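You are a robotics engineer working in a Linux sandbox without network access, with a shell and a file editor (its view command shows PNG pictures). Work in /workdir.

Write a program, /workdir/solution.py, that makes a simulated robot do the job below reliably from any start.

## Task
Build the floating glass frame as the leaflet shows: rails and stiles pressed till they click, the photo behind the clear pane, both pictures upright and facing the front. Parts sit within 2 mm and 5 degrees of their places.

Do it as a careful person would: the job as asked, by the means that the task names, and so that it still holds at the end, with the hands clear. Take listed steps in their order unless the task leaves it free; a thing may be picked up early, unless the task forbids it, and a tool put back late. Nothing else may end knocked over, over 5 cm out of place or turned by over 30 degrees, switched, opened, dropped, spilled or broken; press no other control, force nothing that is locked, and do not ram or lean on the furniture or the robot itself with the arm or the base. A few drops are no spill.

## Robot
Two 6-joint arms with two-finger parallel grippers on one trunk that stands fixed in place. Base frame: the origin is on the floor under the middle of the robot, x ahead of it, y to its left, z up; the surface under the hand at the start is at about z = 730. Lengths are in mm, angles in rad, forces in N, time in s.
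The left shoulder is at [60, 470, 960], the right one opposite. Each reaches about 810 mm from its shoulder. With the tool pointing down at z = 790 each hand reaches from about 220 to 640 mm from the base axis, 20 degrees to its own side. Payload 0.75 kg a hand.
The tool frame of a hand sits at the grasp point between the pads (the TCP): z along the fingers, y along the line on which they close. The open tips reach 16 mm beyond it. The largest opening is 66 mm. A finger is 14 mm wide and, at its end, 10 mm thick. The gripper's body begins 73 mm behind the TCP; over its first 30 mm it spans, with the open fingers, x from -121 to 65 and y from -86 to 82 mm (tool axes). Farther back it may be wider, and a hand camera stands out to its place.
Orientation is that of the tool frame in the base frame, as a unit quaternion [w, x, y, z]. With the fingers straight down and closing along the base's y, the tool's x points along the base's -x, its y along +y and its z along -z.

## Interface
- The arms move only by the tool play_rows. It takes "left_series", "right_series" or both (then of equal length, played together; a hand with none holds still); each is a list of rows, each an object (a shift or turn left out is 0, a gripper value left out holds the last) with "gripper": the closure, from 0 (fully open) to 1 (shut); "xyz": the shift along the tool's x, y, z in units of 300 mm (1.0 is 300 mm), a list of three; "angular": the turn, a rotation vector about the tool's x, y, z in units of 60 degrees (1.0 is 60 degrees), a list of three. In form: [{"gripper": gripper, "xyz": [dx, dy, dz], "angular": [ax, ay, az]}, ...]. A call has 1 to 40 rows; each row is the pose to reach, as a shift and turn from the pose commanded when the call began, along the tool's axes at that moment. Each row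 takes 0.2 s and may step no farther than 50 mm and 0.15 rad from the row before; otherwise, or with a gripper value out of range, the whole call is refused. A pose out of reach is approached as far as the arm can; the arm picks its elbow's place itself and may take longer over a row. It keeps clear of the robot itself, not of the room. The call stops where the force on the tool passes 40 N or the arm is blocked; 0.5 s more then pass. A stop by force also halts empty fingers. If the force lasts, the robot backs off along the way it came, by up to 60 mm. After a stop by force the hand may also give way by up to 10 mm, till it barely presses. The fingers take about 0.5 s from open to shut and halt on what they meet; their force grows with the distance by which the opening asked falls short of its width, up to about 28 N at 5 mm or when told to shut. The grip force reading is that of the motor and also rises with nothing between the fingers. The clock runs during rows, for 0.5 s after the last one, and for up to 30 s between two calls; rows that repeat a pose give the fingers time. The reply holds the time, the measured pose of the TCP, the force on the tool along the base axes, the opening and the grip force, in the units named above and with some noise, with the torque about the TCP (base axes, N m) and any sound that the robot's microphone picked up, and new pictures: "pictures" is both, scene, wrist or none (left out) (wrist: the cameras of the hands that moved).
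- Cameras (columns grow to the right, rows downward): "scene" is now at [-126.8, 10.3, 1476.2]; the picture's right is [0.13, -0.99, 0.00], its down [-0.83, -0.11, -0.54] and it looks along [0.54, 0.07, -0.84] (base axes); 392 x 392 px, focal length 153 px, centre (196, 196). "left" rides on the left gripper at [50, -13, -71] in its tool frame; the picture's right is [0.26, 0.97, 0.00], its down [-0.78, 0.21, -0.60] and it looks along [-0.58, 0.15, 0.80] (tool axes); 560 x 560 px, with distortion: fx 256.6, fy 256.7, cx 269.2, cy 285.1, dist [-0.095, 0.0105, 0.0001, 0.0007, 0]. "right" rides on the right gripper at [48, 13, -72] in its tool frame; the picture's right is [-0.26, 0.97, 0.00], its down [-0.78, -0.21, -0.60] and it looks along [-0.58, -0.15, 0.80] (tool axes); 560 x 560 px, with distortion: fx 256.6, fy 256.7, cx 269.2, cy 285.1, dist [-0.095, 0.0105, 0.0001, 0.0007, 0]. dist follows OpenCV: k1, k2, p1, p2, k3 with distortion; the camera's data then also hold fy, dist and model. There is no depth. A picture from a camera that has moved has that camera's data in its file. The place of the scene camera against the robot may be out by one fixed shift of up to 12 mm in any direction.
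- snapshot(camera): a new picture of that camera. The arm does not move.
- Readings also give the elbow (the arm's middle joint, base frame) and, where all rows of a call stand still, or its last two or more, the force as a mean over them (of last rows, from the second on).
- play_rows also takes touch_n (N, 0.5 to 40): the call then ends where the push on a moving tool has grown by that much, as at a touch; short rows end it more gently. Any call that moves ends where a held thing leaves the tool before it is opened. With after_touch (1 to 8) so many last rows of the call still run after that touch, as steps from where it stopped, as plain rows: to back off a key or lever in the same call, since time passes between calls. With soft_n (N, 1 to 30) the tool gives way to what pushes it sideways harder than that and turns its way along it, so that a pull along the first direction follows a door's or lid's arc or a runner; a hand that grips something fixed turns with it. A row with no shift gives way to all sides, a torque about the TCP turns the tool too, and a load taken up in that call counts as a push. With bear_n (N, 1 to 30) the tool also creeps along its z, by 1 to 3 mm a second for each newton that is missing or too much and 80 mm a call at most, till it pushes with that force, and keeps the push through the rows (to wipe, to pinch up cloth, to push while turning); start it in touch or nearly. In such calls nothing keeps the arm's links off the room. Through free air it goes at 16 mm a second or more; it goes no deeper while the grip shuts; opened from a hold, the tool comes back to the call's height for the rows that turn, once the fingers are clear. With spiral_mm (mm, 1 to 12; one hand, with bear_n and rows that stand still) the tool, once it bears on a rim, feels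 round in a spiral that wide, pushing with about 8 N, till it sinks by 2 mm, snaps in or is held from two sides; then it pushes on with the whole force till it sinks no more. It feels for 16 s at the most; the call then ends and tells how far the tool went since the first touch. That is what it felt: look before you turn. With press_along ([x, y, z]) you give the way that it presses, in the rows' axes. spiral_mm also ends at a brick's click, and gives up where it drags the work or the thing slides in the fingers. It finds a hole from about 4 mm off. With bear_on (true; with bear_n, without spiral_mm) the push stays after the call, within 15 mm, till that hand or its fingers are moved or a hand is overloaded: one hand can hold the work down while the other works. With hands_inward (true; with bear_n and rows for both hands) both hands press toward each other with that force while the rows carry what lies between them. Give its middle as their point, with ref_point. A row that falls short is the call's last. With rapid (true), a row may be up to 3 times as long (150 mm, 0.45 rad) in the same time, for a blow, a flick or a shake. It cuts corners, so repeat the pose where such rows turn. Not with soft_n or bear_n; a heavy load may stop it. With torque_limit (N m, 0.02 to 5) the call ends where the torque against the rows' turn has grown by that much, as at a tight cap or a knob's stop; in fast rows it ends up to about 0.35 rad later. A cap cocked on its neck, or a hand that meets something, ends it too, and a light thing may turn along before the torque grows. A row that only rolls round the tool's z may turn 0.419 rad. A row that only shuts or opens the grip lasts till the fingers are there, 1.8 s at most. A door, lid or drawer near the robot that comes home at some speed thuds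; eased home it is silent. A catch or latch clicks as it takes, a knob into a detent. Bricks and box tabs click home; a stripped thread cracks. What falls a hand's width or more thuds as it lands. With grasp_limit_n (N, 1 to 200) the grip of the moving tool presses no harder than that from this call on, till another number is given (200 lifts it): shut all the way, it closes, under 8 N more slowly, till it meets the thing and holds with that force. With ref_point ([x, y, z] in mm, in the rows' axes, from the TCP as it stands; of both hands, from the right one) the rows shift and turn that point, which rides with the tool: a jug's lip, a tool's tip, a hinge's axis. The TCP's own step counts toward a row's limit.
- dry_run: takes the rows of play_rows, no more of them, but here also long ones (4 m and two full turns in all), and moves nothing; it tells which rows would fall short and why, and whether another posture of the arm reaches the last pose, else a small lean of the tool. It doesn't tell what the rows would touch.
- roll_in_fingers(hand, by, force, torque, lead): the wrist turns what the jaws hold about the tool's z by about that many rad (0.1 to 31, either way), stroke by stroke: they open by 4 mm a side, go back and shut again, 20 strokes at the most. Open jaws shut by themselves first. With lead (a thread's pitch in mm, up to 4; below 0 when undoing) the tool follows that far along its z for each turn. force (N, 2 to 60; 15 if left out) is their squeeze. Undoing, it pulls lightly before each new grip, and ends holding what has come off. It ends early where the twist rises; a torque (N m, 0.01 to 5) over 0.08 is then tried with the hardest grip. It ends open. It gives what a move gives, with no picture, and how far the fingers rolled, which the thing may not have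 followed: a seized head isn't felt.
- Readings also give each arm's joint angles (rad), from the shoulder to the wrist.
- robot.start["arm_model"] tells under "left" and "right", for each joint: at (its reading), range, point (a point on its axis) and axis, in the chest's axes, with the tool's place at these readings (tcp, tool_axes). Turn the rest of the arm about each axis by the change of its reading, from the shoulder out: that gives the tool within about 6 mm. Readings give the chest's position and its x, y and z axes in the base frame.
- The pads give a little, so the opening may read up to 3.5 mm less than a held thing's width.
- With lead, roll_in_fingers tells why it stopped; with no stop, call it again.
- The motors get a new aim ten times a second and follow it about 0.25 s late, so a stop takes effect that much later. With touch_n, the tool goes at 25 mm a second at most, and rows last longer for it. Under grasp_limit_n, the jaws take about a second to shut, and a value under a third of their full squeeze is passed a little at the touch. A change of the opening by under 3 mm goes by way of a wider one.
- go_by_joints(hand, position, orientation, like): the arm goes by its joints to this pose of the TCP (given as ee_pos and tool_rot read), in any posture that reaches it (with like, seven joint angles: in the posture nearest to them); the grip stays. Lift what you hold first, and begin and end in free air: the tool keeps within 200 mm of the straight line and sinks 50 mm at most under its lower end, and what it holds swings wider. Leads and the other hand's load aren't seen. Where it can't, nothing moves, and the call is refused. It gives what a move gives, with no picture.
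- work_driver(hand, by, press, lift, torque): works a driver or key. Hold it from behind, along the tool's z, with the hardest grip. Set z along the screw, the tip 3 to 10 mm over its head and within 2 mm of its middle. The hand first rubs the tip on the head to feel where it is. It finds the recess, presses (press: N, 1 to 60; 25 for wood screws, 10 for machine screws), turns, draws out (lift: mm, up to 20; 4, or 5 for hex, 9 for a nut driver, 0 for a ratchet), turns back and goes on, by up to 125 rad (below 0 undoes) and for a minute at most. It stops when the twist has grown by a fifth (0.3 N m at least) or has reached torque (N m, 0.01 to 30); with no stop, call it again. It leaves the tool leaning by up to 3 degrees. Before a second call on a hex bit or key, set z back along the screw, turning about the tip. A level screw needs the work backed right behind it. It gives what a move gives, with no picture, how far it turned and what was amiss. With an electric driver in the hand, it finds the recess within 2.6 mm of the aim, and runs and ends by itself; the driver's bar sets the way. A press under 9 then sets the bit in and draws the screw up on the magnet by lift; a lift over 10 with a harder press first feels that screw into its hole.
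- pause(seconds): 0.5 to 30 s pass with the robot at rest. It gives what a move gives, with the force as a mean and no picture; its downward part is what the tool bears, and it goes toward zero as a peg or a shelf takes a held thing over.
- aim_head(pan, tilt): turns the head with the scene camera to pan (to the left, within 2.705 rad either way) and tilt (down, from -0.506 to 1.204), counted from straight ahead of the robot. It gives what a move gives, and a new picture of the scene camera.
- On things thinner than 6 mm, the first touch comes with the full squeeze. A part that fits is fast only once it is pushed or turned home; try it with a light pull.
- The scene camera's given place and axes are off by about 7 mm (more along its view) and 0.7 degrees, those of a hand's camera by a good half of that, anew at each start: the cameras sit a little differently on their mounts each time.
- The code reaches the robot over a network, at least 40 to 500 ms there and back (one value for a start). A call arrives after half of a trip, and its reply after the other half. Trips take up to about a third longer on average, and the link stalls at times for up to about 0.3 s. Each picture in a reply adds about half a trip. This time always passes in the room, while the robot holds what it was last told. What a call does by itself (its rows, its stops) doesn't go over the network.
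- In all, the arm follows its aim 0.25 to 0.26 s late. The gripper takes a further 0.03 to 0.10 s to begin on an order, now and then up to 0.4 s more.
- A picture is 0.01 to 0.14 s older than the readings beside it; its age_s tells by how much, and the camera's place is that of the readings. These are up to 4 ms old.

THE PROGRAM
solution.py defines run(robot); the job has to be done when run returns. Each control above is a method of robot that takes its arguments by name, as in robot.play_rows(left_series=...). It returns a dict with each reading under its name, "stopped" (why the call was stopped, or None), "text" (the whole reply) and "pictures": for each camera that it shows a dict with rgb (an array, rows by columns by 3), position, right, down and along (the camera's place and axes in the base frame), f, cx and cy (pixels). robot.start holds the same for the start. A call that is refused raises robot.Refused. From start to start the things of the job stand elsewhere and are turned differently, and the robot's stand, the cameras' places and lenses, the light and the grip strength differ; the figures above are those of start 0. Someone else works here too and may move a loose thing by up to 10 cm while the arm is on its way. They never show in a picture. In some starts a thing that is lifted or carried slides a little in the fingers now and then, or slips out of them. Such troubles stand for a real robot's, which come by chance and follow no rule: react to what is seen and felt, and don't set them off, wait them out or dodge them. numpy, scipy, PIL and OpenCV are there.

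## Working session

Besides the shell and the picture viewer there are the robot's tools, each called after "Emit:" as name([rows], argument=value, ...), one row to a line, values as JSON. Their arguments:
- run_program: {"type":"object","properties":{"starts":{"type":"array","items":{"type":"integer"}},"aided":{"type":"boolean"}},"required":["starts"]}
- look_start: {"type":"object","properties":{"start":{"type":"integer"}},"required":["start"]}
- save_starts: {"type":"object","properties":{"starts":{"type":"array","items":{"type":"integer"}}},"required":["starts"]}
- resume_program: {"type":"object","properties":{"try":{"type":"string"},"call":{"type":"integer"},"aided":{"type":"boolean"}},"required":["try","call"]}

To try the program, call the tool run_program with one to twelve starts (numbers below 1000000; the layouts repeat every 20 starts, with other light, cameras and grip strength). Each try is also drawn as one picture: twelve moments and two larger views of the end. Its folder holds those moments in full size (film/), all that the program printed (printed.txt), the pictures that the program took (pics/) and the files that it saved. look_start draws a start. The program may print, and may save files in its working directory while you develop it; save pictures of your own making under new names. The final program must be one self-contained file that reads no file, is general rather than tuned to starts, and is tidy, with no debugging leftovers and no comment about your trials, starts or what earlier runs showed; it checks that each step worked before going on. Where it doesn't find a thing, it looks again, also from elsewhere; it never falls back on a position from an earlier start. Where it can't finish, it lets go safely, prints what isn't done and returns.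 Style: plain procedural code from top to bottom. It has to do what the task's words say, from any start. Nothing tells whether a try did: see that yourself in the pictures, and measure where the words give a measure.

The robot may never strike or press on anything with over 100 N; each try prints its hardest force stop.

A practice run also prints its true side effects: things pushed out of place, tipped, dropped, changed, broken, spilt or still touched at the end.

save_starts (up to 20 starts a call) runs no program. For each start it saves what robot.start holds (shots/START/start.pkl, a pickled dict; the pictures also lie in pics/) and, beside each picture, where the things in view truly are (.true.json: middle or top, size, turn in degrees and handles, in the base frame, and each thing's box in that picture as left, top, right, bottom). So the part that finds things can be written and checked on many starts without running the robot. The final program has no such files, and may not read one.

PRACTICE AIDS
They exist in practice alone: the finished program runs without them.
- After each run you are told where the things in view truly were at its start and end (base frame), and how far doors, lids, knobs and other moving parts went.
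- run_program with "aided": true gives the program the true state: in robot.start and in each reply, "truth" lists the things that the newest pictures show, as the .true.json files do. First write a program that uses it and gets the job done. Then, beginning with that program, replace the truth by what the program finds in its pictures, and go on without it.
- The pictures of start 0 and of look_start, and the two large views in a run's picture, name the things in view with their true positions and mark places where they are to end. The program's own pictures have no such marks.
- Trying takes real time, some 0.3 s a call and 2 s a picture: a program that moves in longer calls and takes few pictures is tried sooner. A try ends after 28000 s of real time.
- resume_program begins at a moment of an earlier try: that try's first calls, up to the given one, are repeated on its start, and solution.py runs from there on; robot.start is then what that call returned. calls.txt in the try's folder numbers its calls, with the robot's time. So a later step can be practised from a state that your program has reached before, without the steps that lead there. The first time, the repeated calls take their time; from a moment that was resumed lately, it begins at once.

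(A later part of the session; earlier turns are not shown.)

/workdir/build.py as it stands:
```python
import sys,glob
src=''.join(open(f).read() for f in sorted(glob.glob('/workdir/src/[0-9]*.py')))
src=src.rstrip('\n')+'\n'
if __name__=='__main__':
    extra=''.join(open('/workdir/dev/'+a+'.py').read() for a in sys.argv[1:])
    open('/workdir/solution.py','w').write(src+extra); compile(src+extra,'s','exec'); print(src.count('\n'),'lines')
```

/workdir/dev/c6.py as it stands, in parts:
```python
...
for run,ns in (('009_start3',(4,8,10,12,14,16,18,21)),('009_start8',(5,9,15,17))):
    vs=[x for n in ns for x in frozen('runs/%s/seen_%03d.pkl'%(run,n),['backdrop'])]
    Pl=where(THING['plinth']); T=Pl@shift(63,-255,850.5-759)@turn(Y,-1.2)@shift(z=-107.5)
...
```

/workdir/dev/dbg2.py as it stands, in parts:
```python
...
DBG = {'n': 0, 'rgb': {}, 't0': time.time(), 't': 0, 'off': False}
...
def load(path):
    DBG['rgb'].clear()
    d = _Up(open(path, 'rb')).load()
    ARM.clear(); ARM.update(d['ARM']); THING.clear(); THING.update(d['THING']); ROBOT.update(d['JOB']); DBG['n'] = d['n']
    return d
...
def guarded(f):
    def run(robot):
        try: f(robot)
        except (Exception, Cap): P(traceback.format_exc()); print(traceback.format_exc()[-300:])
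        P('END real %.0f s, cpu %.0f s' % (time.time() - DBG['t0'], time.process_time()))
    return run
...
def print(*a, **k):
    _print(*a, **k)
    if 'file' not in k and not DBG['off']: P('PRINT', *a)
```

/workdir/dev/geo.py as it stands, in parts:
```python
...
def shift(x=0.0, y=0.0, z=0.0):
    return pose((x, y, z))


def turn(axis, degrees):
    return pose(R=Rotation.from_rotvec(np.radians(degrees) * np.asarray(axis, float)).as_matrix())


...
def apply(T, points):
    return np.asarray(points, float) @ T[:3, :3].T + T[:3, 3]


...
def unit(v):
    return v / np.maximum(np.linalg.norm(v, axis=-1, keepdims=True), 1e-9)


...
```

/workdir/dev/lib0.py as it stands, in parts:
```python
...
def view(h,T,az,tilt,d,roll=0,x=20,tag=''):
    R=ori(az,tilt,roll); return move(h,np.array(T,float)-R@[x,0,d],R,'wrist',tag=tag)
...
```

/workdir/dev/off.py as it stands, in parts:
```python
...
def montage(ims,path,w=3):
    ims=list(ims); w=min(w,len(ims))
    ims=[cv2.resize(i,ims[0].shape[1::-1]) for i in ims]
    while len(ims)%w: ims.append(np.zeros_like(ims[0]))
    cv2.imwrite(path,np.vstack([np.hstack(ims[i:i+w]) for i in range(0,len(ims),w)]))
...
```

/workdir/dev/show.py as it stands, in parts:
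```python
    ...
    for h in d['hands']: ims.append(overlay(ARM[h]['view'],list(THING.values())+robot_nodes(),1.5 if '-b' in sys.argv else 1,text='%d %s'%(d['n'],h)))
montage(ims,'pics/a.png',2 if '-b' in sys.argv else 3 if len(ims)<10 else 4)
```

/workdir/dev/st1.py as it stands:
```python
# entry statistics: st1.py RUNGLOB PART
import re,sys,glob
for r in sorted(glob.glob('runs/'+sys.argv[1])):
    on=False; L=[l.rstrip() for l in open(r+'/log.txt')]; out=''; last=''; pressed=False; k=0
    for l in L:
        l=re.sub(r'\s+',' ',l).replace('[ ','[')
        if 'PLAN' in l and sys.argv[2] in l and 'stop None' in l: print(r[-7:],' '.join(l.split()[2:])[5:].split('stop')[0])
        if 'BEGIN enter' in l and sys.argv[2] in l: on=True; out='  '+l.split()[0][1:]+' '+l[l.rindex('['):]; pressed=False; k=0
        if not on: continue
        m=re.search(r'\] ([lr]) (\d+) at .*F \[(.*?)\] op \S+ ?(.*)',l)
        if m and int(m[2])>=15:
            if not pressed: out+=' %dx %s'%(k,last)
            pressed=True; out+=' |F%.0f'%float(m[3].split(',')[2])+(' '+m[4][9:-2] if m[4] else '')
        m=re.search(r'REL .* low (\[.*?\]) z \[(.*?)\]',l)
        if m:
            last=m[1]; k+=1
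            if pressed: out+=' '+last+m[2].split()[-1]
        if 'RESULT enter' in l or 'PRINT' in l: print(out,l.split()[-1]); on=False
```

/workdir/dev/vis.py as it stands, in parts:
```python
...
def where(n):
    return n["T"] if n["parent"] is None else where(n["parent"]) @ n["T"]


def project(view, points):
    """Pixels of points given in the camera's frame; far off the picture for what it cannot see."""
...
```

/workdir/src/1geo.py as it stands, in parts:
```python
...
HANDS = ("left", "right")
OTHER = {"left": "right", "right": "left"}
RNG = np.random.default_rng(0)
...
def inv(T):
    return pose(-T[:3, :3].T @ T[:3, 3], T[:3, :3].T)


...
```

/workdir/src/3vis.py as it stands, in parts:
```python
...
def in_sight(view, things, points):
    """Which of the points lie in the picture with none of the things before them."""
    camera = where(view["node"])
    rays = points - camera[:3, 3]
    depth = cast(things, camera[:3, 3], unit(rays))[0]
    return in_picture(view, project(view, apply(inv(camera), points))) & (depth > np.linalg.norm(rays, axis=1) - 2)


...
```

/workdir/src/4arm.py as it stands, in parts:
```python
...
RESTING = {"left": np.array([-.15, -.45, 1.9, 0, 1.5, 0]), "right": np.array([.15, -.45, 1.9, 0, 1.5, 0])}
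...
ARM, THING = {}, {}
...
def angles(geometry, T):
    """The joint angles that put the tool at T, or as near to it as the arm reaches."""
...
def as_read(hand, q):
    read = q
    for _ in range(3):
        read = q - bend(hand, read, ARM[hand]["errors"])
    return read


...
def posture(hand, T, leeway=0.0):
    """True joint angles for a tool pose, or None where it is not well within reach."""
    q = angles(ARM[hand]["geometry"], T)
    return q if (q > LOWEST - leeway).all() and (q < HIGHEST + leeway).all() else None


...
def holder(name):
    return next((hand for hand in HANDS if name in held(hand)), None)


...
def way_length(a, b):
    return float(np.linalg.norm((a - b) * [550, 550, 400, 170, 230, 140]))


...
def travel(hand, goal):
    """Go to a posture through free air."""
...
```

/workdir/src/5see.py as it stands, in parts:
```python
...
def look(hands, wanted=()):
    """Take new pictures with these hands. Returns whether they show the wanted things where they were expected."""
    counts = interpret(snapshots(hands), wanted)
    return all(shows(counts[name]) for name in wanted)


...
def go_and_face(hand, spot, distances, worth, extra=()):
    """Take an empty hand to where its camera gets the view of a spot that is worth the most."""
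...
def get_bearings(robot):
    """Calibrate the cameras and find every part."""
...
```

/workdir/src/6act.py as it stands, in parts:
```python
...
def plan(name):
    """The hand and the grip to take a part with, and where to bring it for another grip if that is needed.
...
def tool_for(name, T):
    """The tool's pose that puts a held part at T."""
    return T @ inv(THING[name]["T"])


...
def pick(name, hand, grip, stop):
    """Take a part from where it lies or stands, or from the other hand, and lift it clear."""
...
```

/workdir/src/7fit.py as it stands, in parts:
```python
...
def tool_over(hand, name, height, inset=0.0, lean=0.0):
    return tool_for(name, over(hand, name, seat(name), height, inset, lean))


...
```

```bash
cd /workdir; cat > dev/g1.py <<'E'
exec(open('dev/off.py').read()); exec(open('dev/dbg2.py').read()); DBG['off']=True
import glob
for a,b in ((179,190),(201,206),(206,209),(219,229)):
    load('runs/023_start41/seen_%03d.pkl'%a); h='left'; n='photo pane'
    T0=tool_over(h,n,137,1,1); T1=tool_over(h,n,136,(1,0),.15)
    q0,q1=(angles(ARM[h]['geometry'],T) for T in (T0,T1))
    d=angles(ARM[h]['geometry'],shift(z=-1)@T1)-q1
    print('from',np.degrees(q0),'to',np.degrees(q1),'down',np.degrees(d).round(3))
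    r1=as_read(h,q1)
    load('runs/023_start41/look_%03d.pkl'%b)
    print('   read-target',np.degrees(ARM[h]['read']-r1),'cmd-target',np.degrees(ARM[h]['command']-r1))
E
python dev/g1.py
```

```text
from [-33.93  35.45  52.19 -48.46  64.65  67.04] to [-36.66  41.75  38.48 -38.81  71.36  56.98] down [ 0.   -0.07  0.32 -0.05 -0.2   0.17]
   read-target [ 0.41 -0.48 -0.21  0.17  0.16  0.29] cmd-target [ 0.24 -1.94  0.64  0.2  -0.08  0.12]
from [-33.77  35.34  52.63 -49.08  64.52  67.78] to [-36.5   41.49  39.18 -39.39  71.02  57.69] down [ 0.   -0.06  0.31 -0.05 -0.19  0.17]
   read-target [ 0.36 -1.6  -0.32 -0.09  0.77  0.05] cmd-target [ 0.24 -1.93  0.65  0.19 -0.08  0.14]
from [-33.86  35.8   51.42 -48.25  65.41  66.81] to [-36.59  42.32  37.29 -38.71  72.32  56.73] down [ 0.   -0.07  0.33 -0.05 -0.2   0.17]
   read-target [ 0.43 -1.21  1.02 -0.26 -0.13  0.58] cmd-target [ 0.33 -1.92  0.67  0.27 -0.04  0.15]
from [-34.25  36.62  48.62 -45.18  67.45  64.22] to [-37.02  44.29  32.38 -36.02  75.73  54.16] down [ 0.   -0.12  0.41 -0.04 -0.24  0.18]
   read-target [ 0.14 -0.45 -0.63  0.52  0.39 -0.32] cmd-target [ 0.25 -1.95  0.64  0.21 -0.05  0.09]
```

```bash
cd /workdir; cat > ph <<'E'
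#!/bin/bash
# ph RUN PART : call range of a part
grep -E "(BEGIN carry_over|DONE) $2" runs/$1/log.txt | sed -E 's/^\[([0-9]+) .*(BEGIN|DONE).*/\1\2/' | tr '\n' ' '; echo
E
chmod +x ph; for s in 42 46 48 50 54 57; do echo -n "$s: "; ./ph 023_start$s "clear"; grep "PLAN clear" runs/023_start$s/log.txt | cut -c1-130; done; W=200 ./lr 023_start54 290 350 | sed -E 's/\[[0-9]+\] [lr] [0-9]+ F [-0-9.]+ [-0-9.]+ [-0-9.]+ +HOVER/ HOVER/; s/(\[[0-9]+\] [lr] [0-9]+ F [-0-9.]+ [-0-9.]+ [-0-9.]+ )+ HOVER/ HOVER/'
```

```text
42: 261BEGIN 337BEGIN 394BEGIN 461DONE 
[250 508s] PLAN clear pane left cost 0.8 pad [  0.   0. 141.] dir [ 0.    0.34 -0.94] camx [-0.   -0.94 -0.34] stop None 1.3s
46: 345BEGIN 414BEGIN 477BEGIN 516DONE 
[334 670s] PLAN clear pane left cost 0.8 pad [  0.   0. 141.] dir [ 0.    0.34 -0.94] camx [-0.   -0.94 -0.34] stop None 1.2s
48: 289BEGIN 362DONE 
[280 504s] PLAN clear pane left cost 0.5 pad [  0.   0. 141.] dir [ 0.  0. -1.] camx [-0. -1. -0.] stop None 1.4s
50: 333BEGIN 433BEGIN 493BEGIN 
[310 661s] PLAN clear pane left cost 1.1 pad [  0.   0. 141.] dir [ 0.    0.57 -0.82] camx [-0.   -0.82 -0.57] stop None 1.4s
[324 691s] PLAN clear pane left cost 1.1 pad [  0.   0. 141.] dir [ 0.   -0.57 -0.82] camx [ 0.   -0.82  0.57] stop None 1.4s
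54: 262BEGIN 343BEGIN 409BEGIN 477BEGIN 
[251 503s] PLAN clear pane left cost 1.1 pad [  0.   0. 141.] dir [ 0.   -0.57 -0.82] camx [-0.    0.82 -0.57] stop None 1.3s
57: 301BEGIN 367BEGIN 425BEGIN 487BEGIN 
[291 628s] PLAN clear pane left cost 0.8 pad [  0.   0. 141.] dir [ 0.    0.34 -0.94] camx [-0.    0.94  0.34] stop None 1.5s
 HOVER 4 moves low [-7.5 -10.1 147.1] high [-8.2 -8.1 167.6]
[295] l 8 F 2.7 -2.5 -2.5  FOOT low [-7.7 -9.3 134.9] high [-7.2 -7.4 154.9]
 RESULT probe True
[296] l 22 F -1.5 1.7 -1.7  FOOT low [5.1 3.6 150.1] high [5. 3.7 154.3]
 R low [5.7 3.9 150.4] z [150.5 154.5 154.6] rot [-2.2 -2. 0.1] seat [0. 0.2 0.3] p 463. -53.8
 RESULT enter False
[299] l 3 F 0.6 -1.0 -3.9 [300] l 4 F -0.5 1.6 -2.5  R low [5.5 8.5 153.5] z [153.6 155.8 155.9] rot [-1.3 -2.6 -0.] seat [-0.4 0.7 0.1] p 463.2 -54.
[303] l 11 F 7.7 -7.7 2.3  R low [-8.9 -13.8 158.2] z [158.2 179.4 179.5] rot [-11.7 1.1 -0.] seat [-0.2 0.3 0.] p 463. -53.8
 HOVER 4 moves low [-6.9 -9.4 151.4] high [-7. -7.5 171.2]
 R low [-7.4 -9.9 151.1] z [151.1 171.3 171.3] rot [-11.1 0. 0.1] seat [-0.1 0.2 0.1] p 463. -53.8
 HOVER 0 moves low [-7.4 -9.9 151.1] high [-7.2 -8. 171.3]
[312] l 10 F 3.3 -2.7 -0.7  FOOT low [-8.2 -9.6 142.6] high [-8.4 -7.6 163.3]
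[313] l 5 F -4.5 4.3 -3.7  FOOT low [-10.5 -8.6 141.6] high [-10.8 -6.6 161.9]
 HOVER 2 moves low [-7.3 -8.7 147.6] high [-7.2 -6.7 167.7]
[317] l 8 F 1.2 -0.6 -0.4  FOOT low [-6. -10.3 140.6] high [-6.3 -8.3 161.]
[318] l 5 F 2.7 -2.8 -1.3  FOOT low [-8.2 -9.6 137.4] high [-8.4 -7.6 157.6]
 RESULT probe True
[319] l 22 F -3.3 5.9 -0.2 ['left hand out of reach, approached as far as the arm can: row 20 (row 20: the arm is stretched; short by 4.0 mm and 0.017 rad)']  FOOT low [5.6 4.6 142.1] high [5.4 4.7 14
 R low [6.2 4.3 141.8] z [141.8 146. 146.] rot [-2.3 -1.2 -0.1] seat [-0.1 -0.1 0.2] p 463.3 -53.9
 RESULT enter False
[322] l 3 F 2.7 -3.9 9.7 [323] l 6 F 5.0 -4.2 2.1  R low [6. 7.2 141.5] z [141.5 141.6 141.6] rot [-0. -1.7 -0.5] seat [-0.4 0.1 0.1] p 463.2 -53.7
[326] l 11 F 2.6 -3.9 -0.5  R low [-15.4 -9.5 158.1] z [158.2 177.1 177.2] rot [-10.4 1.5 0.] seat [-0.3 0.2 0.] p 463.1 -53.6
 HOVER 2 moves low [-7.5 -8.8 152.2] high [-7.5 -6.8 172.4]
 R low [-8.9 -8.7 152.3] z [152.3 172.4 172.4] rot [-11. 0.3 0.4] seat [-0.1 0. 0.1] p 463.1 -53.6
 HOVER 0 moves low [-8.9 -8.7 152.3] high [-8.2 -6.8 172.4]
[333] l 11 F 0.1 -0.5 -1.7  FOOT low [-9.4 -10.2 141.1] high [-9.5 -8.2 161.5]
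[334] l 5 F 1.0 -0.7 -0.7  FOOT low [-8.1 -8.7 139.6] high [-8.1 -6.8 159.4]
 RESULT probe True
[335] l 21 F -5.4 5.9 -4.9  FOOT low [5.9 3.7 147.5] high [6.4 3.8 151.2]
 R low [7.5 3.5 147.7] z [147.8 151.2 151.2] rot [-1.9 -1.1 0.2] seat [-0.1 0.5 0.] p 462.8 -53.4
 RESULT enter False
[338] l 3 F -7.1 7.4 -4.8 [339] l 4 F 1.8 -2.3 -1.2  R low [6.9 2.3 157.] z [157.1 162.2 162.3] rot [-2.9 -1.8 0.3] seat [-0.1 0.5 -0.] p 462.8 -53.4
 PRINT the clear pane does not go into its seat; trying again
[342] l 3 F 2.9 -3.4 0.7 [343] r 3 F -0.8 -0.8 -1.4  CHECKPOINT held clear pane
[344] r 19 F 3.6 1.1 2.7 [345] l 7 F 6.7 -6.6 2.7 [346] r 22 F -2.1 -2.3 -2.2  R low [-9.5 -8.6 166.5] z [166.5 186.5 186.5] rot [-11. 0. -0.4] seat [-0.3 0.3 -0.] p 463. -53.8
 RESULT carry_over None
[349] l 4 F 7.2 -7.1 1.5 
```

```bash
cd /workdir; for p in photo clear top backdrop; do echo == $p; python dev/st1.py '021*' $p | cut -c1-210; done
```

```text
== photo
start21 photo pane left cost 1.3 pad [0. 0. 141.] dir [0. -0.74 -0.67] camx [0. -0.67 0.74] 
  425 [1 1] 5x [-2.4 -4. 154.2] |F-4 [-3.8 0.4 135.6]139.5 True
  470 [1 -1] 5x [-3.9 3.1 153.2] |F-2 [-2.8 0.2 141.3]144.8 |F2 [-4. -0.9 143.3]146.7 |F2 [-8.2 -2.9 142.9]145.7 False
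  499 [1 1] 4x [-1.4 -1.9 154.1] |F-3 [-2.9 0.3 134.2]138.2 True
start23 photo pane left cost 0.6 pad [0. 0. 134.] dir [0. -0.57 -0.82] camx [-0. 0.82 -0.57] 
  247 [1 1] 1x [-1.3 -3.2 154.3] |F-0 [-3.2 -0.3 132.5]136.1 True
start24 photo pane left cost 2.0 pad [0. 13.12 141. ] dir [0. -0.87 -0.5 ] camx [-0. 0.5 -0.87] 
  398 [1 1] 5x [-0.9 -2.3 153.6] |F-2 [-1.8 -0.1 127.9]131.8 True
start26 photo pane left cost 0.6 pad [0. 0. 134.] dir [0. -0.57 -0.82] camx [0. -0.82 0.57] 
start26 photo pane left cost 0.6 pad [0. 0. 134.] dir [0. -0.57 -0.82] camx [0. -0.82 0.57] 
start26 photo pane left cost 0.6 pad [0. 0. 134.] dir [0. -0.57 -0.82] camx [0. -0.82 0.57] 
start26 photo pane left cost 0.6 pad [0. 0. 134.] dir [0. -0.57 -0.82] camx [0. -0.82 0.57] 
start26 photo pane left cost 0.6 pad [0. 0. 134.] dir [0. -0.57 -0.82] camx [0. -0.82 0.57] 
start26 photo pane left cost 0.6 pad [0. 0. 134.] dir [0. -0.57 -0.82] camx [0. -0.82 0.57] 
start30 photo pane left cost 1.3 pad [0. 0. 141.] dir [0. -0.74 -0.67] camx [0. -0.67 0.74] 
  264 [1 1] 5x [-1.6 -2.3 155.1] |F-2 [-1.3 0. 129.9]133.9 True
start31 photo pane left cost 0.3 pad [0. 0. 134.] dir [0. -0.34 -0.94] camx [0. -0.94 0.34] 
  291 [1 1] 1x [-1.3 -3.1 155.6] |F-5 [-3.5 0.5 135.1]138.7 True
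== clear
start21 clear pane left cost 1.3 pad [0. 0. 141.] dir [0. -0.74 -0.67] camx [0. -0.67 0.74] 
  557 [1 1] 4x [-3. -0.8 153.8] |F2 [-0.1 0.5 132.9]133.7 True
  595 [1 -1] 2x [-3.8 0.4 149.5] |F5 [0.8 -1.3 143.6]144.1 |F-4 [2.7 -0.7 127. ]128.5 True
  630 [1 1] 4x [-4. -1. 149.1] |F2 [2.1 2.7 143.7]144.7 False
  650 [1 -1] 5x [-2.3 -0.4 151.7] |F1 [-0.2 0.7 134.1]135.3 True
  707 [1 1] 5x [-5.3 0.4 154.6] |F-2 [-0. 0.6 125.1]126.4 True
  748 [1 -1] 1x [-1.9 1.2 155.6] |F-3 [-0.1 0.5 124.3]126.6 True
  777 [1 1] 5x [-3.4 -3.2 154.9] |F1 [4.7 5.1 139.9]140.6 False
  800 [1 -1] 3x [-3.2 0.7 153.9] |F-3 [0.3 -0.1 136.7]137.7 True
start23 clear pane left cost 1.1 pad [0. 0. 141.] dir [0. 0.57 -0.82] camx [-0. -0.82 -0.57] 
  300 [1 1] 2x [-3.3 -1.1 154.8] |F2 [5.3 5.2 141.2]142.1 False
  314 [1 -1] 3x [-2.5 0.8 153.1] |F-0 [-0.7 -0.8 126.8]128.4 True
start24 clear pane left cost 1.5 pad [0. 0. 141.] dir [0. -0.87 -0.5 ] camx [0. -0.5 0.87] 
  454 [1 1] 2x [-2.4 -1. 153.8] |F5 [5.1 3.2 142. ]143.2 False
  468 [1 -1] 5x [-1.3 0.1 153.1] |F1 [2.8 -1. 131.7]133.5 True
  512 [1 1] 5x [-4.1 -2.3 152.8] |F-4 [-0.2 0.1 132.2]132.3 True
  553 [1 -1] 1x [-3.5 1.2 154.8] |F2 [5.6 3.5 141.4]142.5 False
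  571 [1 1] 3x [-3.8 -0.4 154.2] |F9 [8.6 8.2 142.2]143.6 False
  588 [1 -1] 2x [-2.3 1.1 153.9] |F-2 [0.9 0.6 123.9]126.6 True
start30 clear pane left cost 1.3 pad [0. 0. 141.] dir [0. -0.74 -0.67] camx [-0. 0.67 -0.74] 
  323 [1 1] 3x [-3. -0.3 153.8] |F-5 [6.4 6.6 140.1]140.4 False
  340 [1 -1] 4x [-2.6 1. 149.4] |F7 [4.7 -1.1 144.8]146.3 False
  360 [1 1] 2x [-2.2 -0.5 151.9] |F-0 [6.1 5. 140.5]140.8 False
  374 [1 -1] 5x [-2.1 2.6 151.9] |F5 [8.4 -0.2 141.4]141.7 False
  403 [1 1] 2x [-1.9 -0.7 153.1] |F-4 [7. 5.9 140.5]140.8 False
  417 [1 -1] 5x [-3.9 -0.5 150.1] |F-0 [3.3 0.4 137.8]138.9 True
start31 clear pane left cost 1.1 pad [0. 0. 141.] dir [0. 0.57 -0.82] camx [-0. -0.82 -0.57] 
  342 [1 1] 1x [-2.6 -0.5 155.3] |F1 [-2.4 2.8 142.9]144.6 False
  353 [1 -1] 5x [-5.2 2.7 151.1] |F5 [-3.7 3.4 137.3]142.1 |F9 [-1.3 2.2 139.3]142.2 |F1 [-0.5 0.3 122.8]125.1 True
== top
start21 bottom rail right cost 0.6 pad [0. 0. 17.] dir [0. -0.37 -0.93] camx [-0. 0.93 -0.37] 
start21 bottom rail right cost 0.8 pad [0. 0. 17.] dir [0. -0.5 -0.87] camx [-0. 0.87 -0.5 ] 
start21 bottom rail right cost 0.6 pad [0. 0. 17.] dir [0. -0.37 -0.93] camx [-0. 0.93 -0.37] 
start21 first stile left cost 0.4 pad [0. 0. 34.] dir [-0.91 0. -0.42] camx [0.42 -0. -0.91] 
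start21 second stile right cost 0.4 pad [0. 0. 34.] dir [-0.91 0. -0.42] camx [0.42 -0. -0.91] 
start21 photo pane left cost 1.3 pad [0. 0. 141.] dir [0. -0.74 -0.67] camx [0. -0.67 0.74] 
start21 clear pane left cost 1.3 pad [0. 0. 141.] dir [0. -0.74 -0.67] camx [0. -0.67 0.74] 
start23 bottom rail left cost 0.4 pad [0. 0. 17.] dir [0. 0.26 -0.97] camx [-0. 0.97 0.26] 
start23 first stile left cost 0.4 pad [0. 0. 34.] dir [-0.91 0. -0.42] camx [0.42 -0. -0.91] 
start23 second stile right cost 0.4 pad [0. 0. 34.] dir [-0.91 0. -0.42] camx [0.42 -0. -0.91] 
start23 second stile right cost 0.4 pad [0. 0. 34.] dir [-0.91 0. -0.42] camx [0.42 -0. -0.91] 
start23 photo pane left cost 0.6 pad [0. 0. 134.] dir [0. -0.57 -0.82] camx [-0. 0.82 -0.57] 
start23 clear pane left cost 1.1 pad [0. 0. 141.] dir [0. 0.57 -0.82] camx [-0. -0.82 -0.57] 
start23 top rail left cost 0.4 pad [0. 0. 10.] dir [0. -0.26 -0.97] camx [-0. 0.97 -0.26] 
  384 [1 1] 3x [-0.7 -0.2 15. ] |F-0 [-0.3 -0.3 2. ]4.9 True
start23 backdrop right cost 2.8 pad [0. -45. 203.] dir [0. 0.87 -0.5 ] camx [-0. 0.5 0.87] 
start24 bottom rail left cost 1.6 pad [0. 10. 17.] dir [0. -0.5 -0.87] camx [-0. 0.87 -0.5 ] 
start24 bottom rail left cost 0.8 pad [0. 0. 17.] dir [0. -0.5 -0.87] camx [-0. 0.87 -0.5 ] 
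start24 first stile left cost 0.7 pad [0. 0. 34.] dir [-0.97 0. -0.26] camx [0.26 -0. -0.97] 
start24 second stile right cost 0.4 pad [0. 0. 34.] dir [-0.91 0. -0.42] camx [0.42 -0. -0.91] 
start24 photo pane left cost 2.0 pad [0. 13.12 141. ] dir [0. -0.87 -0.5 ] camx [-0. 0.5 -0.87] 
start24 clear pane left cost 1.5 pad [0. 0. 141.] dir [0. -0.87 -0.5 ] camx [0. -0.5 0.87] 
start24 top rail left cost 1.0 pad [0. 0. 10.] dir [0. 0.64 -0.77] camx [-0. -0.77 -0.64] 
  656 [1 1] 5x [1.3 0.2 17.2] |F10 [-1.2 -0.1 1.6]2.1 True
start24 backdrop right cost 3.5 pad [0. -80. 190.] dir [0. 0.97 -0.26] camx [-0. 0.26 0.97] 
start26 bottom rail left cost 0.2 pad [0. 0. 17.] dir [0. -0.14 -0.99] camx [0. -0.99 0.14] 
start26 first stile left cost 0.3 pad [0. 0. 24.] dir [-0.91 0. -0.42] camx [0.42 -0. -0.91] 
start26 second stile right cost 0.4 pad [0. 0. 34.] dir [-0.91 0. -0.42] camx [0.42 -0. -0.91] 
start26 photo pane left cost 0.6 pad [0. 0. 134.] dir [0. -0.57 -0.82] camx [0. -0.82 0.57] 
start26 photo pane left cost 0.6 pad [0. 0. 134.] dir [0. -0.57 -0.82] camx [0. -0.82 0.57] 
start26 photo pane left cost 0.6 pad [0. 0. 134.] dir [0. -0.57 -0.82] camx [0. -0.82 0.57] 
start26 photo pane left cost 0.6 pad [0. 0. 134.] dir [0. -0.57 -0.82] camx [0. -0.82 0.57] 
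start26 photo pane left cost 0.6 pad [0. 0. 134.] dir [0. -0.57 -0.82] camx [0. -0.82 0.57] 
start26 photo pane left cost 0.6 pad [0. 0. 134.] dir [0. -0.57 -0.82] camx [0. -0.82 0.57] 
start28 bottom rail left cost 0.0 pad [0. 0. 17.] dir [0. 0. -1.] camx [-0. -1. -0.] 
start28 first stile left cost 1.0 pad [0. 0. 50.] dir [-0.91 0. -0.42] camx [-0.42 -0. 0.91] 
start28 first stile left cost 1.0 pad [0. 0. 50.] dir [-0.91 0. -0.42] camx [-0.42 -0. 0.91] 
start28 first stile left cost 1.0 pad [0. 0. 50.] dir [-0.91 0. -0.42] camx [-0.42 -0. 0.91] 
start28 first stile left cost 1.0 pad [0. 0. 50.] dir [-0.91 0. -0.42] camx [-0.42 -0. 0.91] 
start28 first stile left cost 1.0 pad [0. 0. 50.] dir [-0.91 0. -0.42] camx [-0.42 -0. 0.91] 
start28 first stile left cost 1.0 pad [0. 0. 50.] dir [-0.91 0. -0.42] camx [-0.42 -0. 0.91] 
start30 bottom rail left cost 0.8 pad [0. 0. 17.] dir [0. 0.5 -0.87] camx [-0. -0.87 -0.5 ] 
start30 first stile left cost 0.4 pad [0. 0. 34.] dir [-0.91 0. -0.42] camx [0.42 -0. -0.91] 
start30 second stile right cost 0.3 pad [0. 0. 24.] dir [-0.91 0. -0.42] camx [0.42 -0. -0.91] 
start30 second stile right cost 1.0 pad [0. 0. 50.] dir [-0.91 0. -0.42] camx [0.42 -0. -0.91] 
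start30 photo pane left cost 1.3 pad [0. 0. 141.] dir [0. -0.74 -0.67] camx [0. -0.67 0.74] 
start30 clear pane left cost 1.3 pad [0. 0. 141.] dir [0. -0.74 -0.67] camx [-0. 0.67 -0.74] 
start30 top rail right cost 0.8 pad [0. 0. 10.] dir [0. 0.5 -0.87] camx [-0. -0.87 -0.5 ] 
  484 [1 1] 5x [0.6 1. 11.5] |F12 [1.1 -0.2 10.2]11.7 |F11 [2.5 -0.6 11.3]11.9 |F11 [2.1 -0.7 11.3]11.6 False
  513 [1 -1] 5x [0.4 -0.1 18.7] |F14 [0.4 1.5 9.5]12. |F11 [0.1 0.6 2. ]12.2 |F15 [0.7 0. 10. ]11.7 False
  542 [1 1] 5x [3.6 2.3 27.1] |F16 [3.1 0.3 11.5]11.7 |F15 [4.1 2.1 11.3]11.4 False
  568 [1 -1] 1x [-0.5 -0.5 14.9] |F8 [1.2 1.2 9.9]11.7 |F6 [2.9 1.9 11.4]11.7 |F10 [1.4 0.2 10.7]11.7 False
start30 top rail right cost 0.8 pad [0. 0. 10.] dir [0. 0.5 -0.87] camx [-0. 0.87 0.5 ] 
  627 [1 1] 5x [-0.6 0.1 15. ] |F10 [-0.6 0.8 1.2]1.7 True
start30 backdrop right cost 2.6 pad [0. -45. 203.] dir [0. 0.74 -0.67] camx [-0. -0.67 -0.74] 
start30 backdrop right cost 2.6 pad [0. -45. 203.] dir [0. 0.74 -0.67] camx [-0. -0.67 -0.74] 
start30 backdrop right cost 2.6 pad [0. -45. 203.] dir [0. 0.74 -0.67] camx [-0. -0.67 -0.74] 
start31 bottom rail left cost 0.2 pad [0. 0. 17.] dir [0. 0.14 -0.99] camx [-0. 0.99 0.14] 
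start31 first stile left cost 1.0 pad [0. 0. 50.] dir [-0.91 0. -0.42] camx [0.42 -0. -0.91] 
start31 second stile right cost 0.3 pad [0. 0. 24.] dir [-0.91 0. -0.42] camx [0.42 -0. -0.91] 
start31 second stile right cost 0.3 pad [0. 0. 24.] dir [-0.91 0. -0.42] camx [0.42 -0. -0.91] 
start31 photo pane left cost 0.3 pad [0. 0. 134.] dir [0. -0.34 -0.94] camx [0. -0.94 0.34] 
start31 clear pane left cost 1.1 pad [0. 0. 141.] dir [0. 0.57 -0.82] camx [-0. -0.82 -0.57] 
start31 top rail left cost 0.0 pad [0. 0. 10.] dir [0. 0. -1.] camx [-0. 1. 0.] 
  434 [1 1] 4x [0.7 -0.4 15.8] |F16 [1.7 0.2 11.6]12.4 |F15 [0.7 -0.1 11.6]12.4 |F18 [1.3 -0.1 11.6]12.6 False
  460 [1 -1] 2x [0.7 -0.5 14.6] |F5 [-0.4 -1. 1.6]2.9 True
start31 backdrop right cost 2.8 pad [0. -45. 203.] dir [0. 0.87 -0.5 ] camx [-0. 0.5 0.87] 
start34 bottom rail right cost 0.2 pad [0. 0. 17.] dir [0. -0.14 -0.99] camx [0. -0.99 0.14] 
start34 first stile right cost 0.4 pad [0. 0. 34.] dir [-0.91 0. -0.42] camx [0.42 -0. -0.91] 
start34 first stile right cost 0.4 pad [0. 0. 34.] dir [-0.91 0. -0.42] camx [0.42 -0. -0.91] 
start34 first stile right cost 0.4 pad [0. 0. 34.] dir [-0.91 0. -0.42] camx [0.42 -0. -0.91] 
== backdrop
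start23 backdrop right cost 2.8 pad [0. -45. 203.] dir [0. 0.87 -0.5 ] camx [-0. 0.5 0.87] 
  420 [-1 1] 5x [2.7 -1. 18.1] |F2 [-0.2 -0.7 -4.4]-1.8 True
start24 backdrop right cost 3.5 pad [0. -80. 190.] dir [0. 0.97 -0.26] camx [-0. 0.26 0.97] 
  719 [-1 -1] 5x [2.3 7.2 16.9] |F8 [-3.9 5.3 9.3]13.2 False
  742 [-1 1] 5x [0.9 -3. 10.2] |F7 [-9.5 8. 9.4]9.9 False
  765 [-1 -1] 3x [2.9 4.3 12.2] |F4 [-0.8 8.4 0.2]10. |F4 [-6.6 10.5 -1.7]9. False
  785 [-1 1] 4x [3.1 -2.8 15. ] |F7 [-6.8 6.4 9.9]10.1 False
  812 [-1 -1] 4x [1.8 4.1 13.2] |F9 [-6.2 1.2 8.7]9. False
  832 [-1 1] 2x [2.8 -4.3 11.4] |F1 [-0.9 0.2 -4.8]0.3 True
start30 backdrop right cost 2.6 pad [0. -45. 203.] dir [0. 0.74 -0.67] camx [-0. -0.67 -0.74] 
start30 backdrop right cost 2.6 pad [0. -45. 203.] dir [0. 0.74 -0.67] camx [-0. -0.67 -0.74] 
start30 backdrop right cost 2.6 pad [0. -45. 203.] dir [0. 0.74 -0.67] camx [-0. -0.67 -0.74] 
start31 backdrop right cost 2.8 pad [0. -45. 203.] dir [0. 0.87 -0.5 ] camx [-0. 0.5 0.87] 
  515 [-1 -1] 4x [3. 3.1 10.9] |F2 [-1.3 -1.3 -4.6]-3.6 True
```

```bash
cd /workdir; cat > lq <<'E'
#!/bin/bash
# lq RUN from to : very compact view
W=2000 ./lr $1 $2 $3 | sed -E 's/(\[[0-9]+\] [lr] [0-9]+ F [-0-9.]+ [-0-9.]+ [-0-9.]+ )+ HOVER/ HOVER/; s/ seat \[[^]]*\]//; s/ p [-0-9.]+ [-0-9.]+//; s/out of reach, approached as far as the arm can//' | grep -v "HOVER 0" | cut -c1-${W:-170}
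E
chmod +x lq; for s in 42 46 48; do echo -n "$s: "; ./ph 023_start$s "top"; ./ph 023_start$s "back"; grep "PLAN top" runs/023_start$s/log.txt | cut -c1-130; done; ./lq 023_start42 495 590
```

```text
42: 471BEGIN 

[461 865s] PLAN top rail right cost 1.0 pad [ 0.  0. 10.] dir [ 0.    0.64 -0.77] camx [-0.   -0.77 -0.64] stop None 2.2s
46: 547BEGIN 574DONE 
583BEGIN 620DONE 
[516 995s] PLAN top rail right cost 0.2 pad [ 0.  0. 10.] dir [ 0.    0.14 -0.99] camx [-0.   -0.99 -0.14] stop [-164.86  -86.57  
[534 1034s] PLAN top rail left cost 0.2 pad [ 0.  0. 10.] dir [ 0.   -0.14 -0.99] camx [ 0.   -0.99  0.14] stop None 1.7s
48: 393BEGIN 427DONE 
437BEGIN 493DONE 
[362 620s] PLAN top rail right cost 0.0 pad [ 0.  0. 10.] dir [ 0.  0. -1.] camx [-0. -1. -0.] stop [-121.25 -210.56  -19.94   -0.
[380 658s] PLAN top rail left cost 0.0 pad [ 0.  0. 10.] dir [ 0.  0. -1.] camx [-0. -1. -0.] stop None 3.5s
 R low [1.1 1.2 13.] z [13.4 13.9 14.2] rot [0.4 -0.7 0.2]
 HOVER 1 moves low [-0.3 0.2 15.] high [0.1 0.1 15.4]
[498] r 8 F 5.7 3.9 4.9  FOOT low [-0.8 1.2 10.5] high [-1.3 1.3 11.9]
[499] r 5 F -5.5 -4.5 -0.5  FOOT low [-0.8 0.8 11.3] high [-1. 0.8 11.9]
 HOVER 4 moves low [0.2 0. 17.] high [-0.4 0.2 17.4]
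[505] r 9 F 2.0 2.0 5.9  FOOT low [-0.7 1.3 10.4] high [-0.1 1.4 11.7]
[506] r 5 F -2.9 -1.9 2.6  FOOT low [-0.7 1.2 10.5] high [-0. 1.4 11.6]
[507] r 5 F -0.3 -0.6 -0.8  R low [-3. 0.3 14.1] z [14.4 14.9 15.1] rot [0.2 1.5 -0.9]
 HOVER 5 moves low [-0.7 0. 12.8] high [-0.3 0.1 13.1]
[515] r 6 F 2.2 2.2 1.4  FOOT low [0.4 1. 12.1] high [-0.4 1.2 13.]
[516] r 6 F 1.4 1.5 1.9  FOOT low [-0.3 2. 10.9] high [0.4 2.1 12.6]
 HOVER 6 moves low [-0.4 -0.6 13.8] high [-0.2 -0.5 14.]
[524] r 7 F 1.9 2.1 0.5  FOOT low [0.2 1. 12.1] high [-0.2 1.1 12.9]
[525] r 6 F 0.8 1.7 2.3  FOOT low [1.3 1.9 12.1] high [1.4 1.8 13.7]
[526] r 5 F 1.1 0.5 -1.9  R low [1.8 1.5 15.7] z [15.8 16.8 16.9] rot [0.5 -0.2 0.1]
 HOVER 3 moves low [-1.4 0.4 15.4] high [-1.7 0.3 16.1]
 RESULT probe False
 RESULT enter False
[532] r 3 F 0.2 0.4 -0.2 [533] r 4 F -1.8 -1.0 -2.1  R low [-2.9 0.4 21.] z [21. 21.3 21.4] rot [-0.1 -0. -0.]
[536] r 3 F -7.6 -6.3 -1.7  R low [1.4 1. 26.1] z [26.5 27.8 28.2] rot [0.7 -0.8 0.3]
 HOVER 7 moves low [-0.5 -0.3 16.3] high [-0.5 -0.3 16.7]
 R low [-0.4 -0.5 16.5] z [16.5 16.7 16.7] rot [-0.1 -0. 0.1]
[548] r 9 F 1.8 1.8 0.6  FOOT low [1.8 1.5 12.8] high [1.1 1.7 14.3]
[549] r 7 F -1.1 -1.4 0.8  FOOT low [1.3 2.1 10.9] high [1.6 2. 12.6]
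 HOVER 2 moves low [-0.3 -0.2 16.4] high [0.1 -0.2 16.6]
[553] r 8 F -1.0 -1.6 2.5  FOOT low [1.7 1.5 11.1] high [2.3 1.4 12.4]
[554] r 6 F 4.2 2.7 4.7  FOOT low [1.6 1.9 10.7] high [1.7 1.9 12.5]
[555] r 5 F 0.4 0.9 -2.3  R low [2.3 2.3 15.6] z [15.7 16.5 16.6] rot [0.4 -0.1 -0.1]
 HOVER 10 moves low [-0.9 -0.1 15.6] high [-0.7 -0.1 16.]
[568] r 8 F 1.8 1.0 4.3  FOOT low [0.4 2. 10.8] high [-0. 2.1 12.]
[569] r 6 F 3.1 3.3 8.1  FOOT low [0.3 2.8 10.] high [0.7 2.7 12.1]
 HOVER 5 moves low [-0.9 0.1 14.4] high [-0.8 0.1 14.7]
[576] r 7 F -0.2 -0.2 1.6  FOOT low [1.5 0.1 11.6] high [1.6 0.1 12.2]
[577] r 6 F 5.1 4.0 7.8  FOOT low [1.8 0.7 11.] high [1.8 0.7 12.5]
[578] r 5 F -3.1 -2.5 -2.5  R low [2.2 -0.2 17.4] z [17.6 18.1 18.3] rot [-0.1 -1.4 0.2]
 HOVER 4 moves low [0.3 -0.8 12.7] high [0.7 -0.7 13.2]
[585] r 6 F -0.1 1.3 1.3  FOOT low [0.2 0.6 11.7] high [-0.2 0.7 12.4]
[586] r 6 F 3.4 2.5 5.0  FOOT low [-0.4 1.3 10.9] high [-0.3 1.4 12.2]
[587] r 5 F -1.4 -1.4 -2.7 [588] r 3 F 3.6 3.4 -0.2 [589] r 3 F 4.8 5.1 -0.3 [590] r 3 F -2.2 -2.5 -3.2 
```

```bash
cd /workdir; cat dev/show.py; cat > dev/zoom.py <<'E'
# zoom.py RUN call x,y,z(in plinth frame) half_mm [more calls] : crops around a point
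exec(open('dev/off.py').read()); exec(open('dev/dbg2.py').read()); DBG['off']=True
run=sys.argv[1]; p=np.array(eval(sys.argv[2]),float); half=float(sys.argv[3]); ims=[]
for c in sys.argv[4:]:
    d=load('runs/%s/seen_%03d.pkl'%(run,int(c)))
    for h in d['hands']:
        v=ARM[h]['view']; C=where(v['node']); w=apply(where(THING['plinth']),p)
        f=unit(w-C[:3,3]); r=unit(np.cross(f,Z)); u=np.cross(f,r)
        g=np.linspace(-half,half,420); pts=w+g[None,:,None]*r+g[:,None,None]*u
        px=project(v,apply(inv(C),pts.reshape(-1,3))).reshape(420,420,2).astype(np.float32)
        im=cv2.remap(v['image']-12,px,None,cv2.INTER_CUBIC); im=(255*np.clip(im/255,0,1)**.7).astype(np.uint8)[...,::-1].copy()
        cv2.putText(im,'%s %s d=%.0f %s'%(c,h,np.linalg.norm(w-C[:3,3]),f.round(1)),(5,18),0,.5,(0,255,255),1); ims.append(im)
montage(ims,'pics/a.png',4)
E
python dev/zoom.py 023_start42 "(-26,57,162)" 25 497 509 535 580 2>&1 | tail -3; ls runs/023_start42/seen_4[7-9]*
```

```text
# show.py RUN n n n : overlays of the fitted state after the looks at these calls
exec(open('dev/off.py').read()); exec(open('dev/dbg2.py').read()); DBG['off']=True
import glob
run='runs/'+sys.argv[1]; ims=[]
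ns=[a for a in sys.argv[2:] if a[0]!='-']
for f in ([f'{run}/seen_{int(a):03d}.pkl' for a in ns] or sorted(glob.glob(run+'/seen_*.pkl'))):
    d=load(f)
    for h in d['hands']: ims.append(overlay(ARM[h]['view'],list(THING.values())+robot_nodes(),1.5 if '-b' in sys.argv else 1,text='%d %s'%(d['n'],h)))
montage(ims,'pics/a.png',2 if '-b' in sys.argv else 3 if len(ims)<10 else 4)
    d=load('runs/%s/seen_%03d.pkl'%(run,int(c)))
  File "<string>", line 40, in load
FileNotFoundError: [Errno 2] No such file or directory: 'runs/023_start42/seen_497.pkl'
runs/023_start42/seen_471.pkl
runs/023_start42/seen_477.pkl
runs/023_start42/seen_480.pkl
runs/023_start42/seen_485.pkl
runs/023_start42/seen_496.pkl
```

```bash
cd /workdir; python dev/zoom.py 023_start42 "(-26,57,162)" 25 477 496 2>&1 | tail -3; cp pics/a.png pics/b.png;  python dev/zoom.py 023_start42 "(-26,-57,162)" 25 477 496; python -c "
import cv2,numpy as np
cv2.imwrite('pics/a.png',np.vstack([cv2.imread('pics/b.png'),cv2.imread('pics/a.png')]))"
```

```text
(no output)
```

View /workdir/pics/a.png

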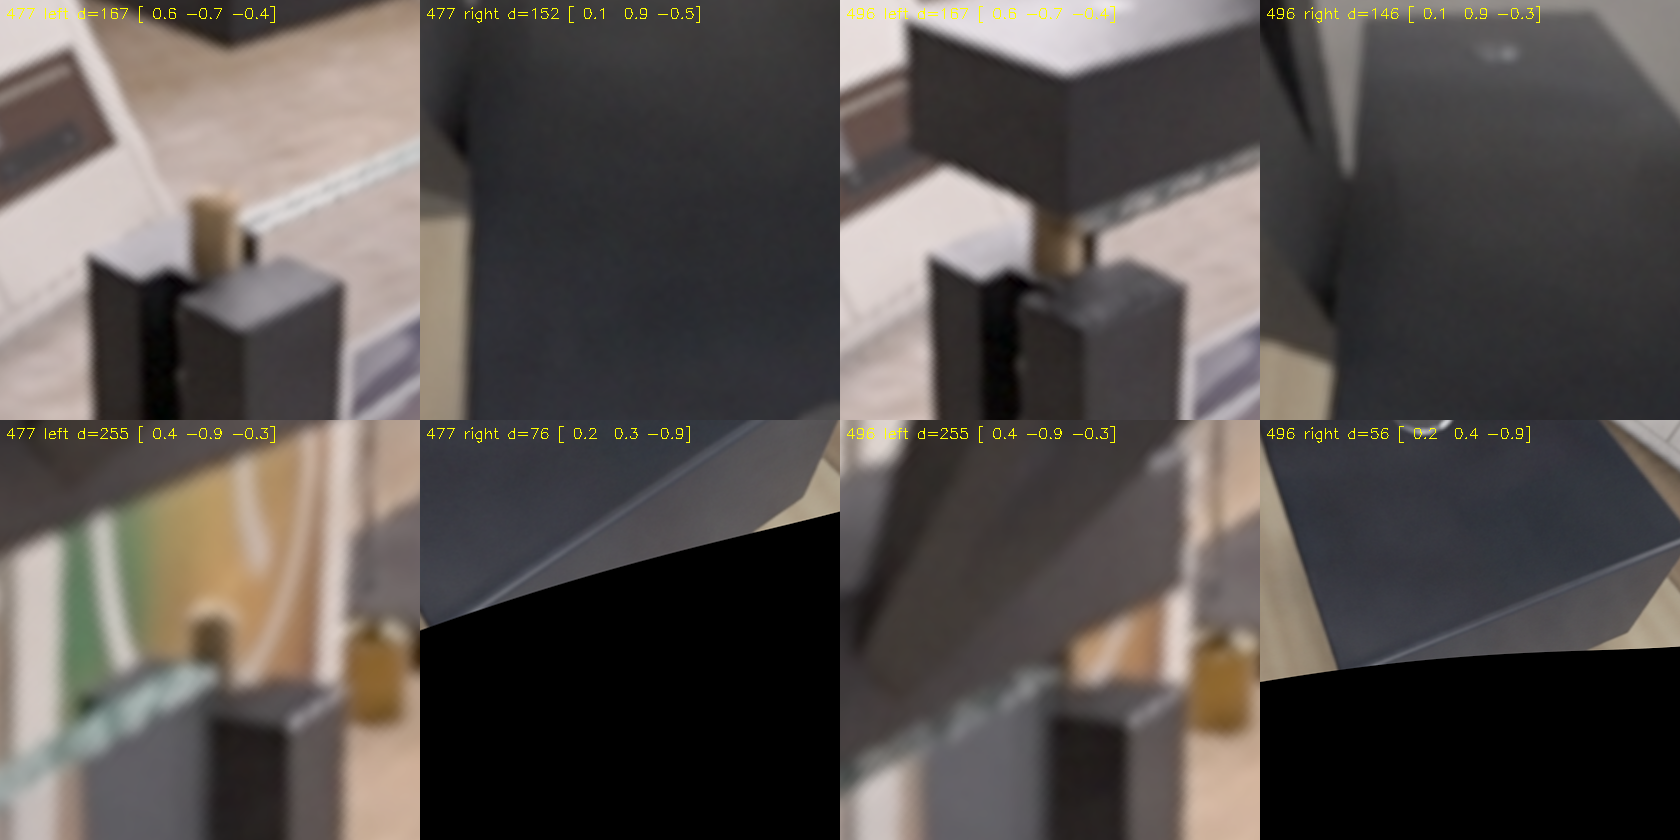

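```bash
cd /workdir; cat > dev/t14.py <<'E'
def run(robot):
    get_bearings(robot); name='top rail'
    pick(name,*plan(name)); h=holder(name); o=OTHER[h]
    best=[]
    for _ in range(3000):
        T=shift(*RNG.uniform([350,-150,950],[500,50,1050]))@turn(Z,RNG.uniform(-30,30))@turn(X,RNG.uniform(70,110))@turn(Z,RNG.uniform(-180,180))
        q=posture(h,tool_for(name,T))
        if q is not None: best.append((way_length(q,ARM[h]['q']),q))
    travel(o,RESTING[o]); travel(h,min(best,key=lambda b:b[0])[1]); W=where(THING[name])
    for y in (57,-57,0):
        spot=apply(W,[0,y,0])
        def worth(view,own):
            c=where(view['node'])[:3,3]
            return unit(spot-c)@W[:3,2]*2+3*in_sight(view,[own],spot+RNG.uniform(-15,15,(30,3))).mean()-np.linalg.norm(spot-c)/200
        go_and_face(o,spot,(40,120),worth); look(HANDS,[name])
run=guarded(run)
E
python build.py dbg2 t14; ./lg 023_start44 0 31 'miss|innov|moved' | cut -c1-200 | grep LOOK; ./lg 023_start51 0 31 | grep LOOK | cut -c1-200;  python dev/show.py 023_start44 $(ls runs/023_start44/seen_* | sed -E 's/.*_0*([0-9]+).pkl/\1/' | head -6)
```

```text
1737 lines
[3 12s] LOOK ['left'] () 1.4s plinth 337/343 board 58/58 photo 383/543 clear 80/100 backdr 3/5
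[5 25s] LOOK ['right'] () 1.4s plinth 342/350 board 94/102 photo 188/212 clear 159/180 backdr 160/161 bottom 198/198
[7 39s] LOOK ['right'] () 0.4s plinth 349/350 board 87/95 photo 217/223 clear 158/175 backdr 162/164 bottom 198/198 first 73/107 second 151/151
[9 48s] LOOK ['right'] () 0.9s plinth 347/350 board 59/66 photo 233/233 clear 168/192 backdr 273/274 bottom 27/27 first 88/109 second 147/149
[11 58s] LOOK ['right'] () 0.7s plinth 336/345 board 79/84 photo 192/203 clear 147/177 backdr 174/175 bottom 200/200 first 73/110 second 149/151
[13 67s] LOOK ['right'] () 0.8s plinth 345/350 board 91/94 photo 263/304 clear 211/232 backdr 162/167 bottom 200/200 first 86/127 second 151/152
[15 77s] LOOK ['right'] () 0.8s plinth 343/350 board 59/62 photo 164/168 clear 179/204 backdr 278/282 first 57/73 second 152/153
[17 88s] LOOK ['right'] () 0.9s plinth 343/350 board 67/70 photo 201/219 clear 164/196 backdr 159/162 bottom 198/198 first 73/126 second 149/149
[19 98s] LOOK ['right'] () 0.5s plinth 346/350 board 87/92 photo 253/255 clear 178/196 backdr 140/143 bottom 205/205 first 76/119 second 152/152
[21 107s] LOOK ['right'] () 0.5s plinth 344/350 board 91/94 photo 236/259 clear 198/210 backdr 179/183 bottom 198/198 first 54/70 second 152/152
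[23 117s] LOOK ['right'] () 0.5s plinth 340/345 board 81/83 photo 178/217 clear 174/198 backdr 187/188 bottom 202/202 first 60/75 second 150/151
[25 127s] LOOK ['right'] () 0.5s plinth 338/341 board 77/81 photo 233/241 clear 160/180 backdr 145/146 bottom 203/203 first 60/74 second 149/151
[27 136s] LOOK ['right'] () 0.8s plinth 339/350 board 60/62 photo 205/229 clear 186/196 backdr 269/271 bottom 28/28 first 84/120 second 151/151
[29 144s] LOOK ['right'] () 0.3s plinth 348/350 board 74/79 photo 173/205 clear 191/198 backdr 178/182 bottom 202/202 first 69/124 second 149/149
[3 12s] LOOK ['left'] () 1.4s plinth 350/350 board 62/62 photo 514/544 clear 184/184 backdr 134/148
[5 23s] LOOK ['right'] () 1.3s plinth 350/350 board 52/53 photo 56/64 clear 18/27 backdr 187/187 bottom 39/39
[7 40s] LOOK ['right'] () 1.2s plinth 276/307 board 45/45 photo 97/97 clear 14/16 backdr 191/192 bottom 160/160 first 63/68
[9 60s] LOOK ['right'] () 0.6s plinth 271/302 board 29/29 photo 42/42 backdr 35/35 bottom 154/154 first 64/71
[11 75s] LOOK ['right'] () 0.8s plinth 272/302 board 26/26 clear 96/118 backdr 136/137 first 110/123 second 89/154
[13 88s] LOOK ['right'] () 0.7s plinth 345/350 board 23/23 photo 72/74 backdr 129/129 first 109/123 second 88/156
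[15 97s] LOOK ['right'] () 0.3s plinth 300/319 board 17/17 photo 72/72 backdr 114/114 first 111/123 second 88/155
[17 106s] LOOK ['right'] () 0.3s plinth 341/350 board 29/29 photo 48/50 backdr 126/126 bottom 36/36 first 108/122 second 86/156
[19 113s] LOOK ['right'] () 0.3s plinth 342/342 board 19/19 photo 46/46 backdr 98/98 first 110/123 second 83/156
[21 120s] LOOK ['right'] () 0.2s plinth 341/346 board 29/29 photo 16/16 backdr 131/131 bottom 22/22 first 86/99 second 88/149
[23 126s] LOOK ['right'] () 0.3s plinth 350/350 board 28/28 photo 104/106 backdr 111/111 first 113/123 second 99/158
[25 133s] LOOK ['right'] () 0.2s plinth 346/346 board 28/28 photo 22/22 backdr 43/43 bottom 163/163 first 111/125 second 91/154
[27 139s] LOOK ['right'] () 0.5s plinth 344/344 board 21/21 photo 41/47 backdr 90/90 first 109/121 second 67/139
[29 145s] LOOK ['right'] () 0.3s plinth 340/342 board 31/31 clear 86/100 backdr 121/122 first 107/124 second 94/161
```

Emit:
run_program(starts=[46])

```text
start 46: the program ran to its end; ended at 154 s after 35 calls; force stops 0; side effects: ff top is still touched; picture: runs/024_start46/film.png
truly, at the start (base frame, mm): sunset photo pane middle [493.0, 340.0, 816.0], turned -90.0 degrees; clear cover pane middle [568.0, 400.0, 816.0], turned -90.0 degrees; backdrop picture middle [588.0, -155.0, 850.0], turned -90.0 degrees; mortised bottom rail middle [407.0, 342.0, 751.0], turned 154.0 degrees; grooved stile middle [418.0, -82.0, 753.0], turned -88.0 degrees; grooved stile middle [410.0, -136.0, 753.0], turned -93.0 degrees; nailed top rail middle [415.0, -220.0, 747.0], turned -2.0 degrees; floating frame parts board middle [475.0, 100.0, 745.0], turned -90.0 degrees; weighted plinth middle [525.0, 100.0, 749.0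], turned -90.0 degrees
truly, at the end (base frame, mm): sunset photo pane middle [493.0, 340.0, 816.0], turned -90.0 degrees; clear cover pane middle [568.0, 400.0, 816.0], turned -90.0 degrees; backdrop picture middle [588.0, -155.0, 850.0], turned -90.0 degrees; mortised bottom rail middle [407.0, 342.0, 751.0], turned 154.0 degrees; grooved stile middle [418.0, -82.0, 753.0], turned -88.0 degrees; grooved stile middle [410.0, -136.0, 753.0], turned -93.0 degrees; nailed top rail middle [410.0, -78.0, 1017.0], turned -32.0 degrees; floating frame parts board middle [475.0, 100.0, 745.0], turned -90.0 degrees; weighted plinth middle [525.0, 100.0, 749.0], turned -90.0 degrees; round foot middle [570.0, -395.0, 739.0], turned -90.0 degrees
```

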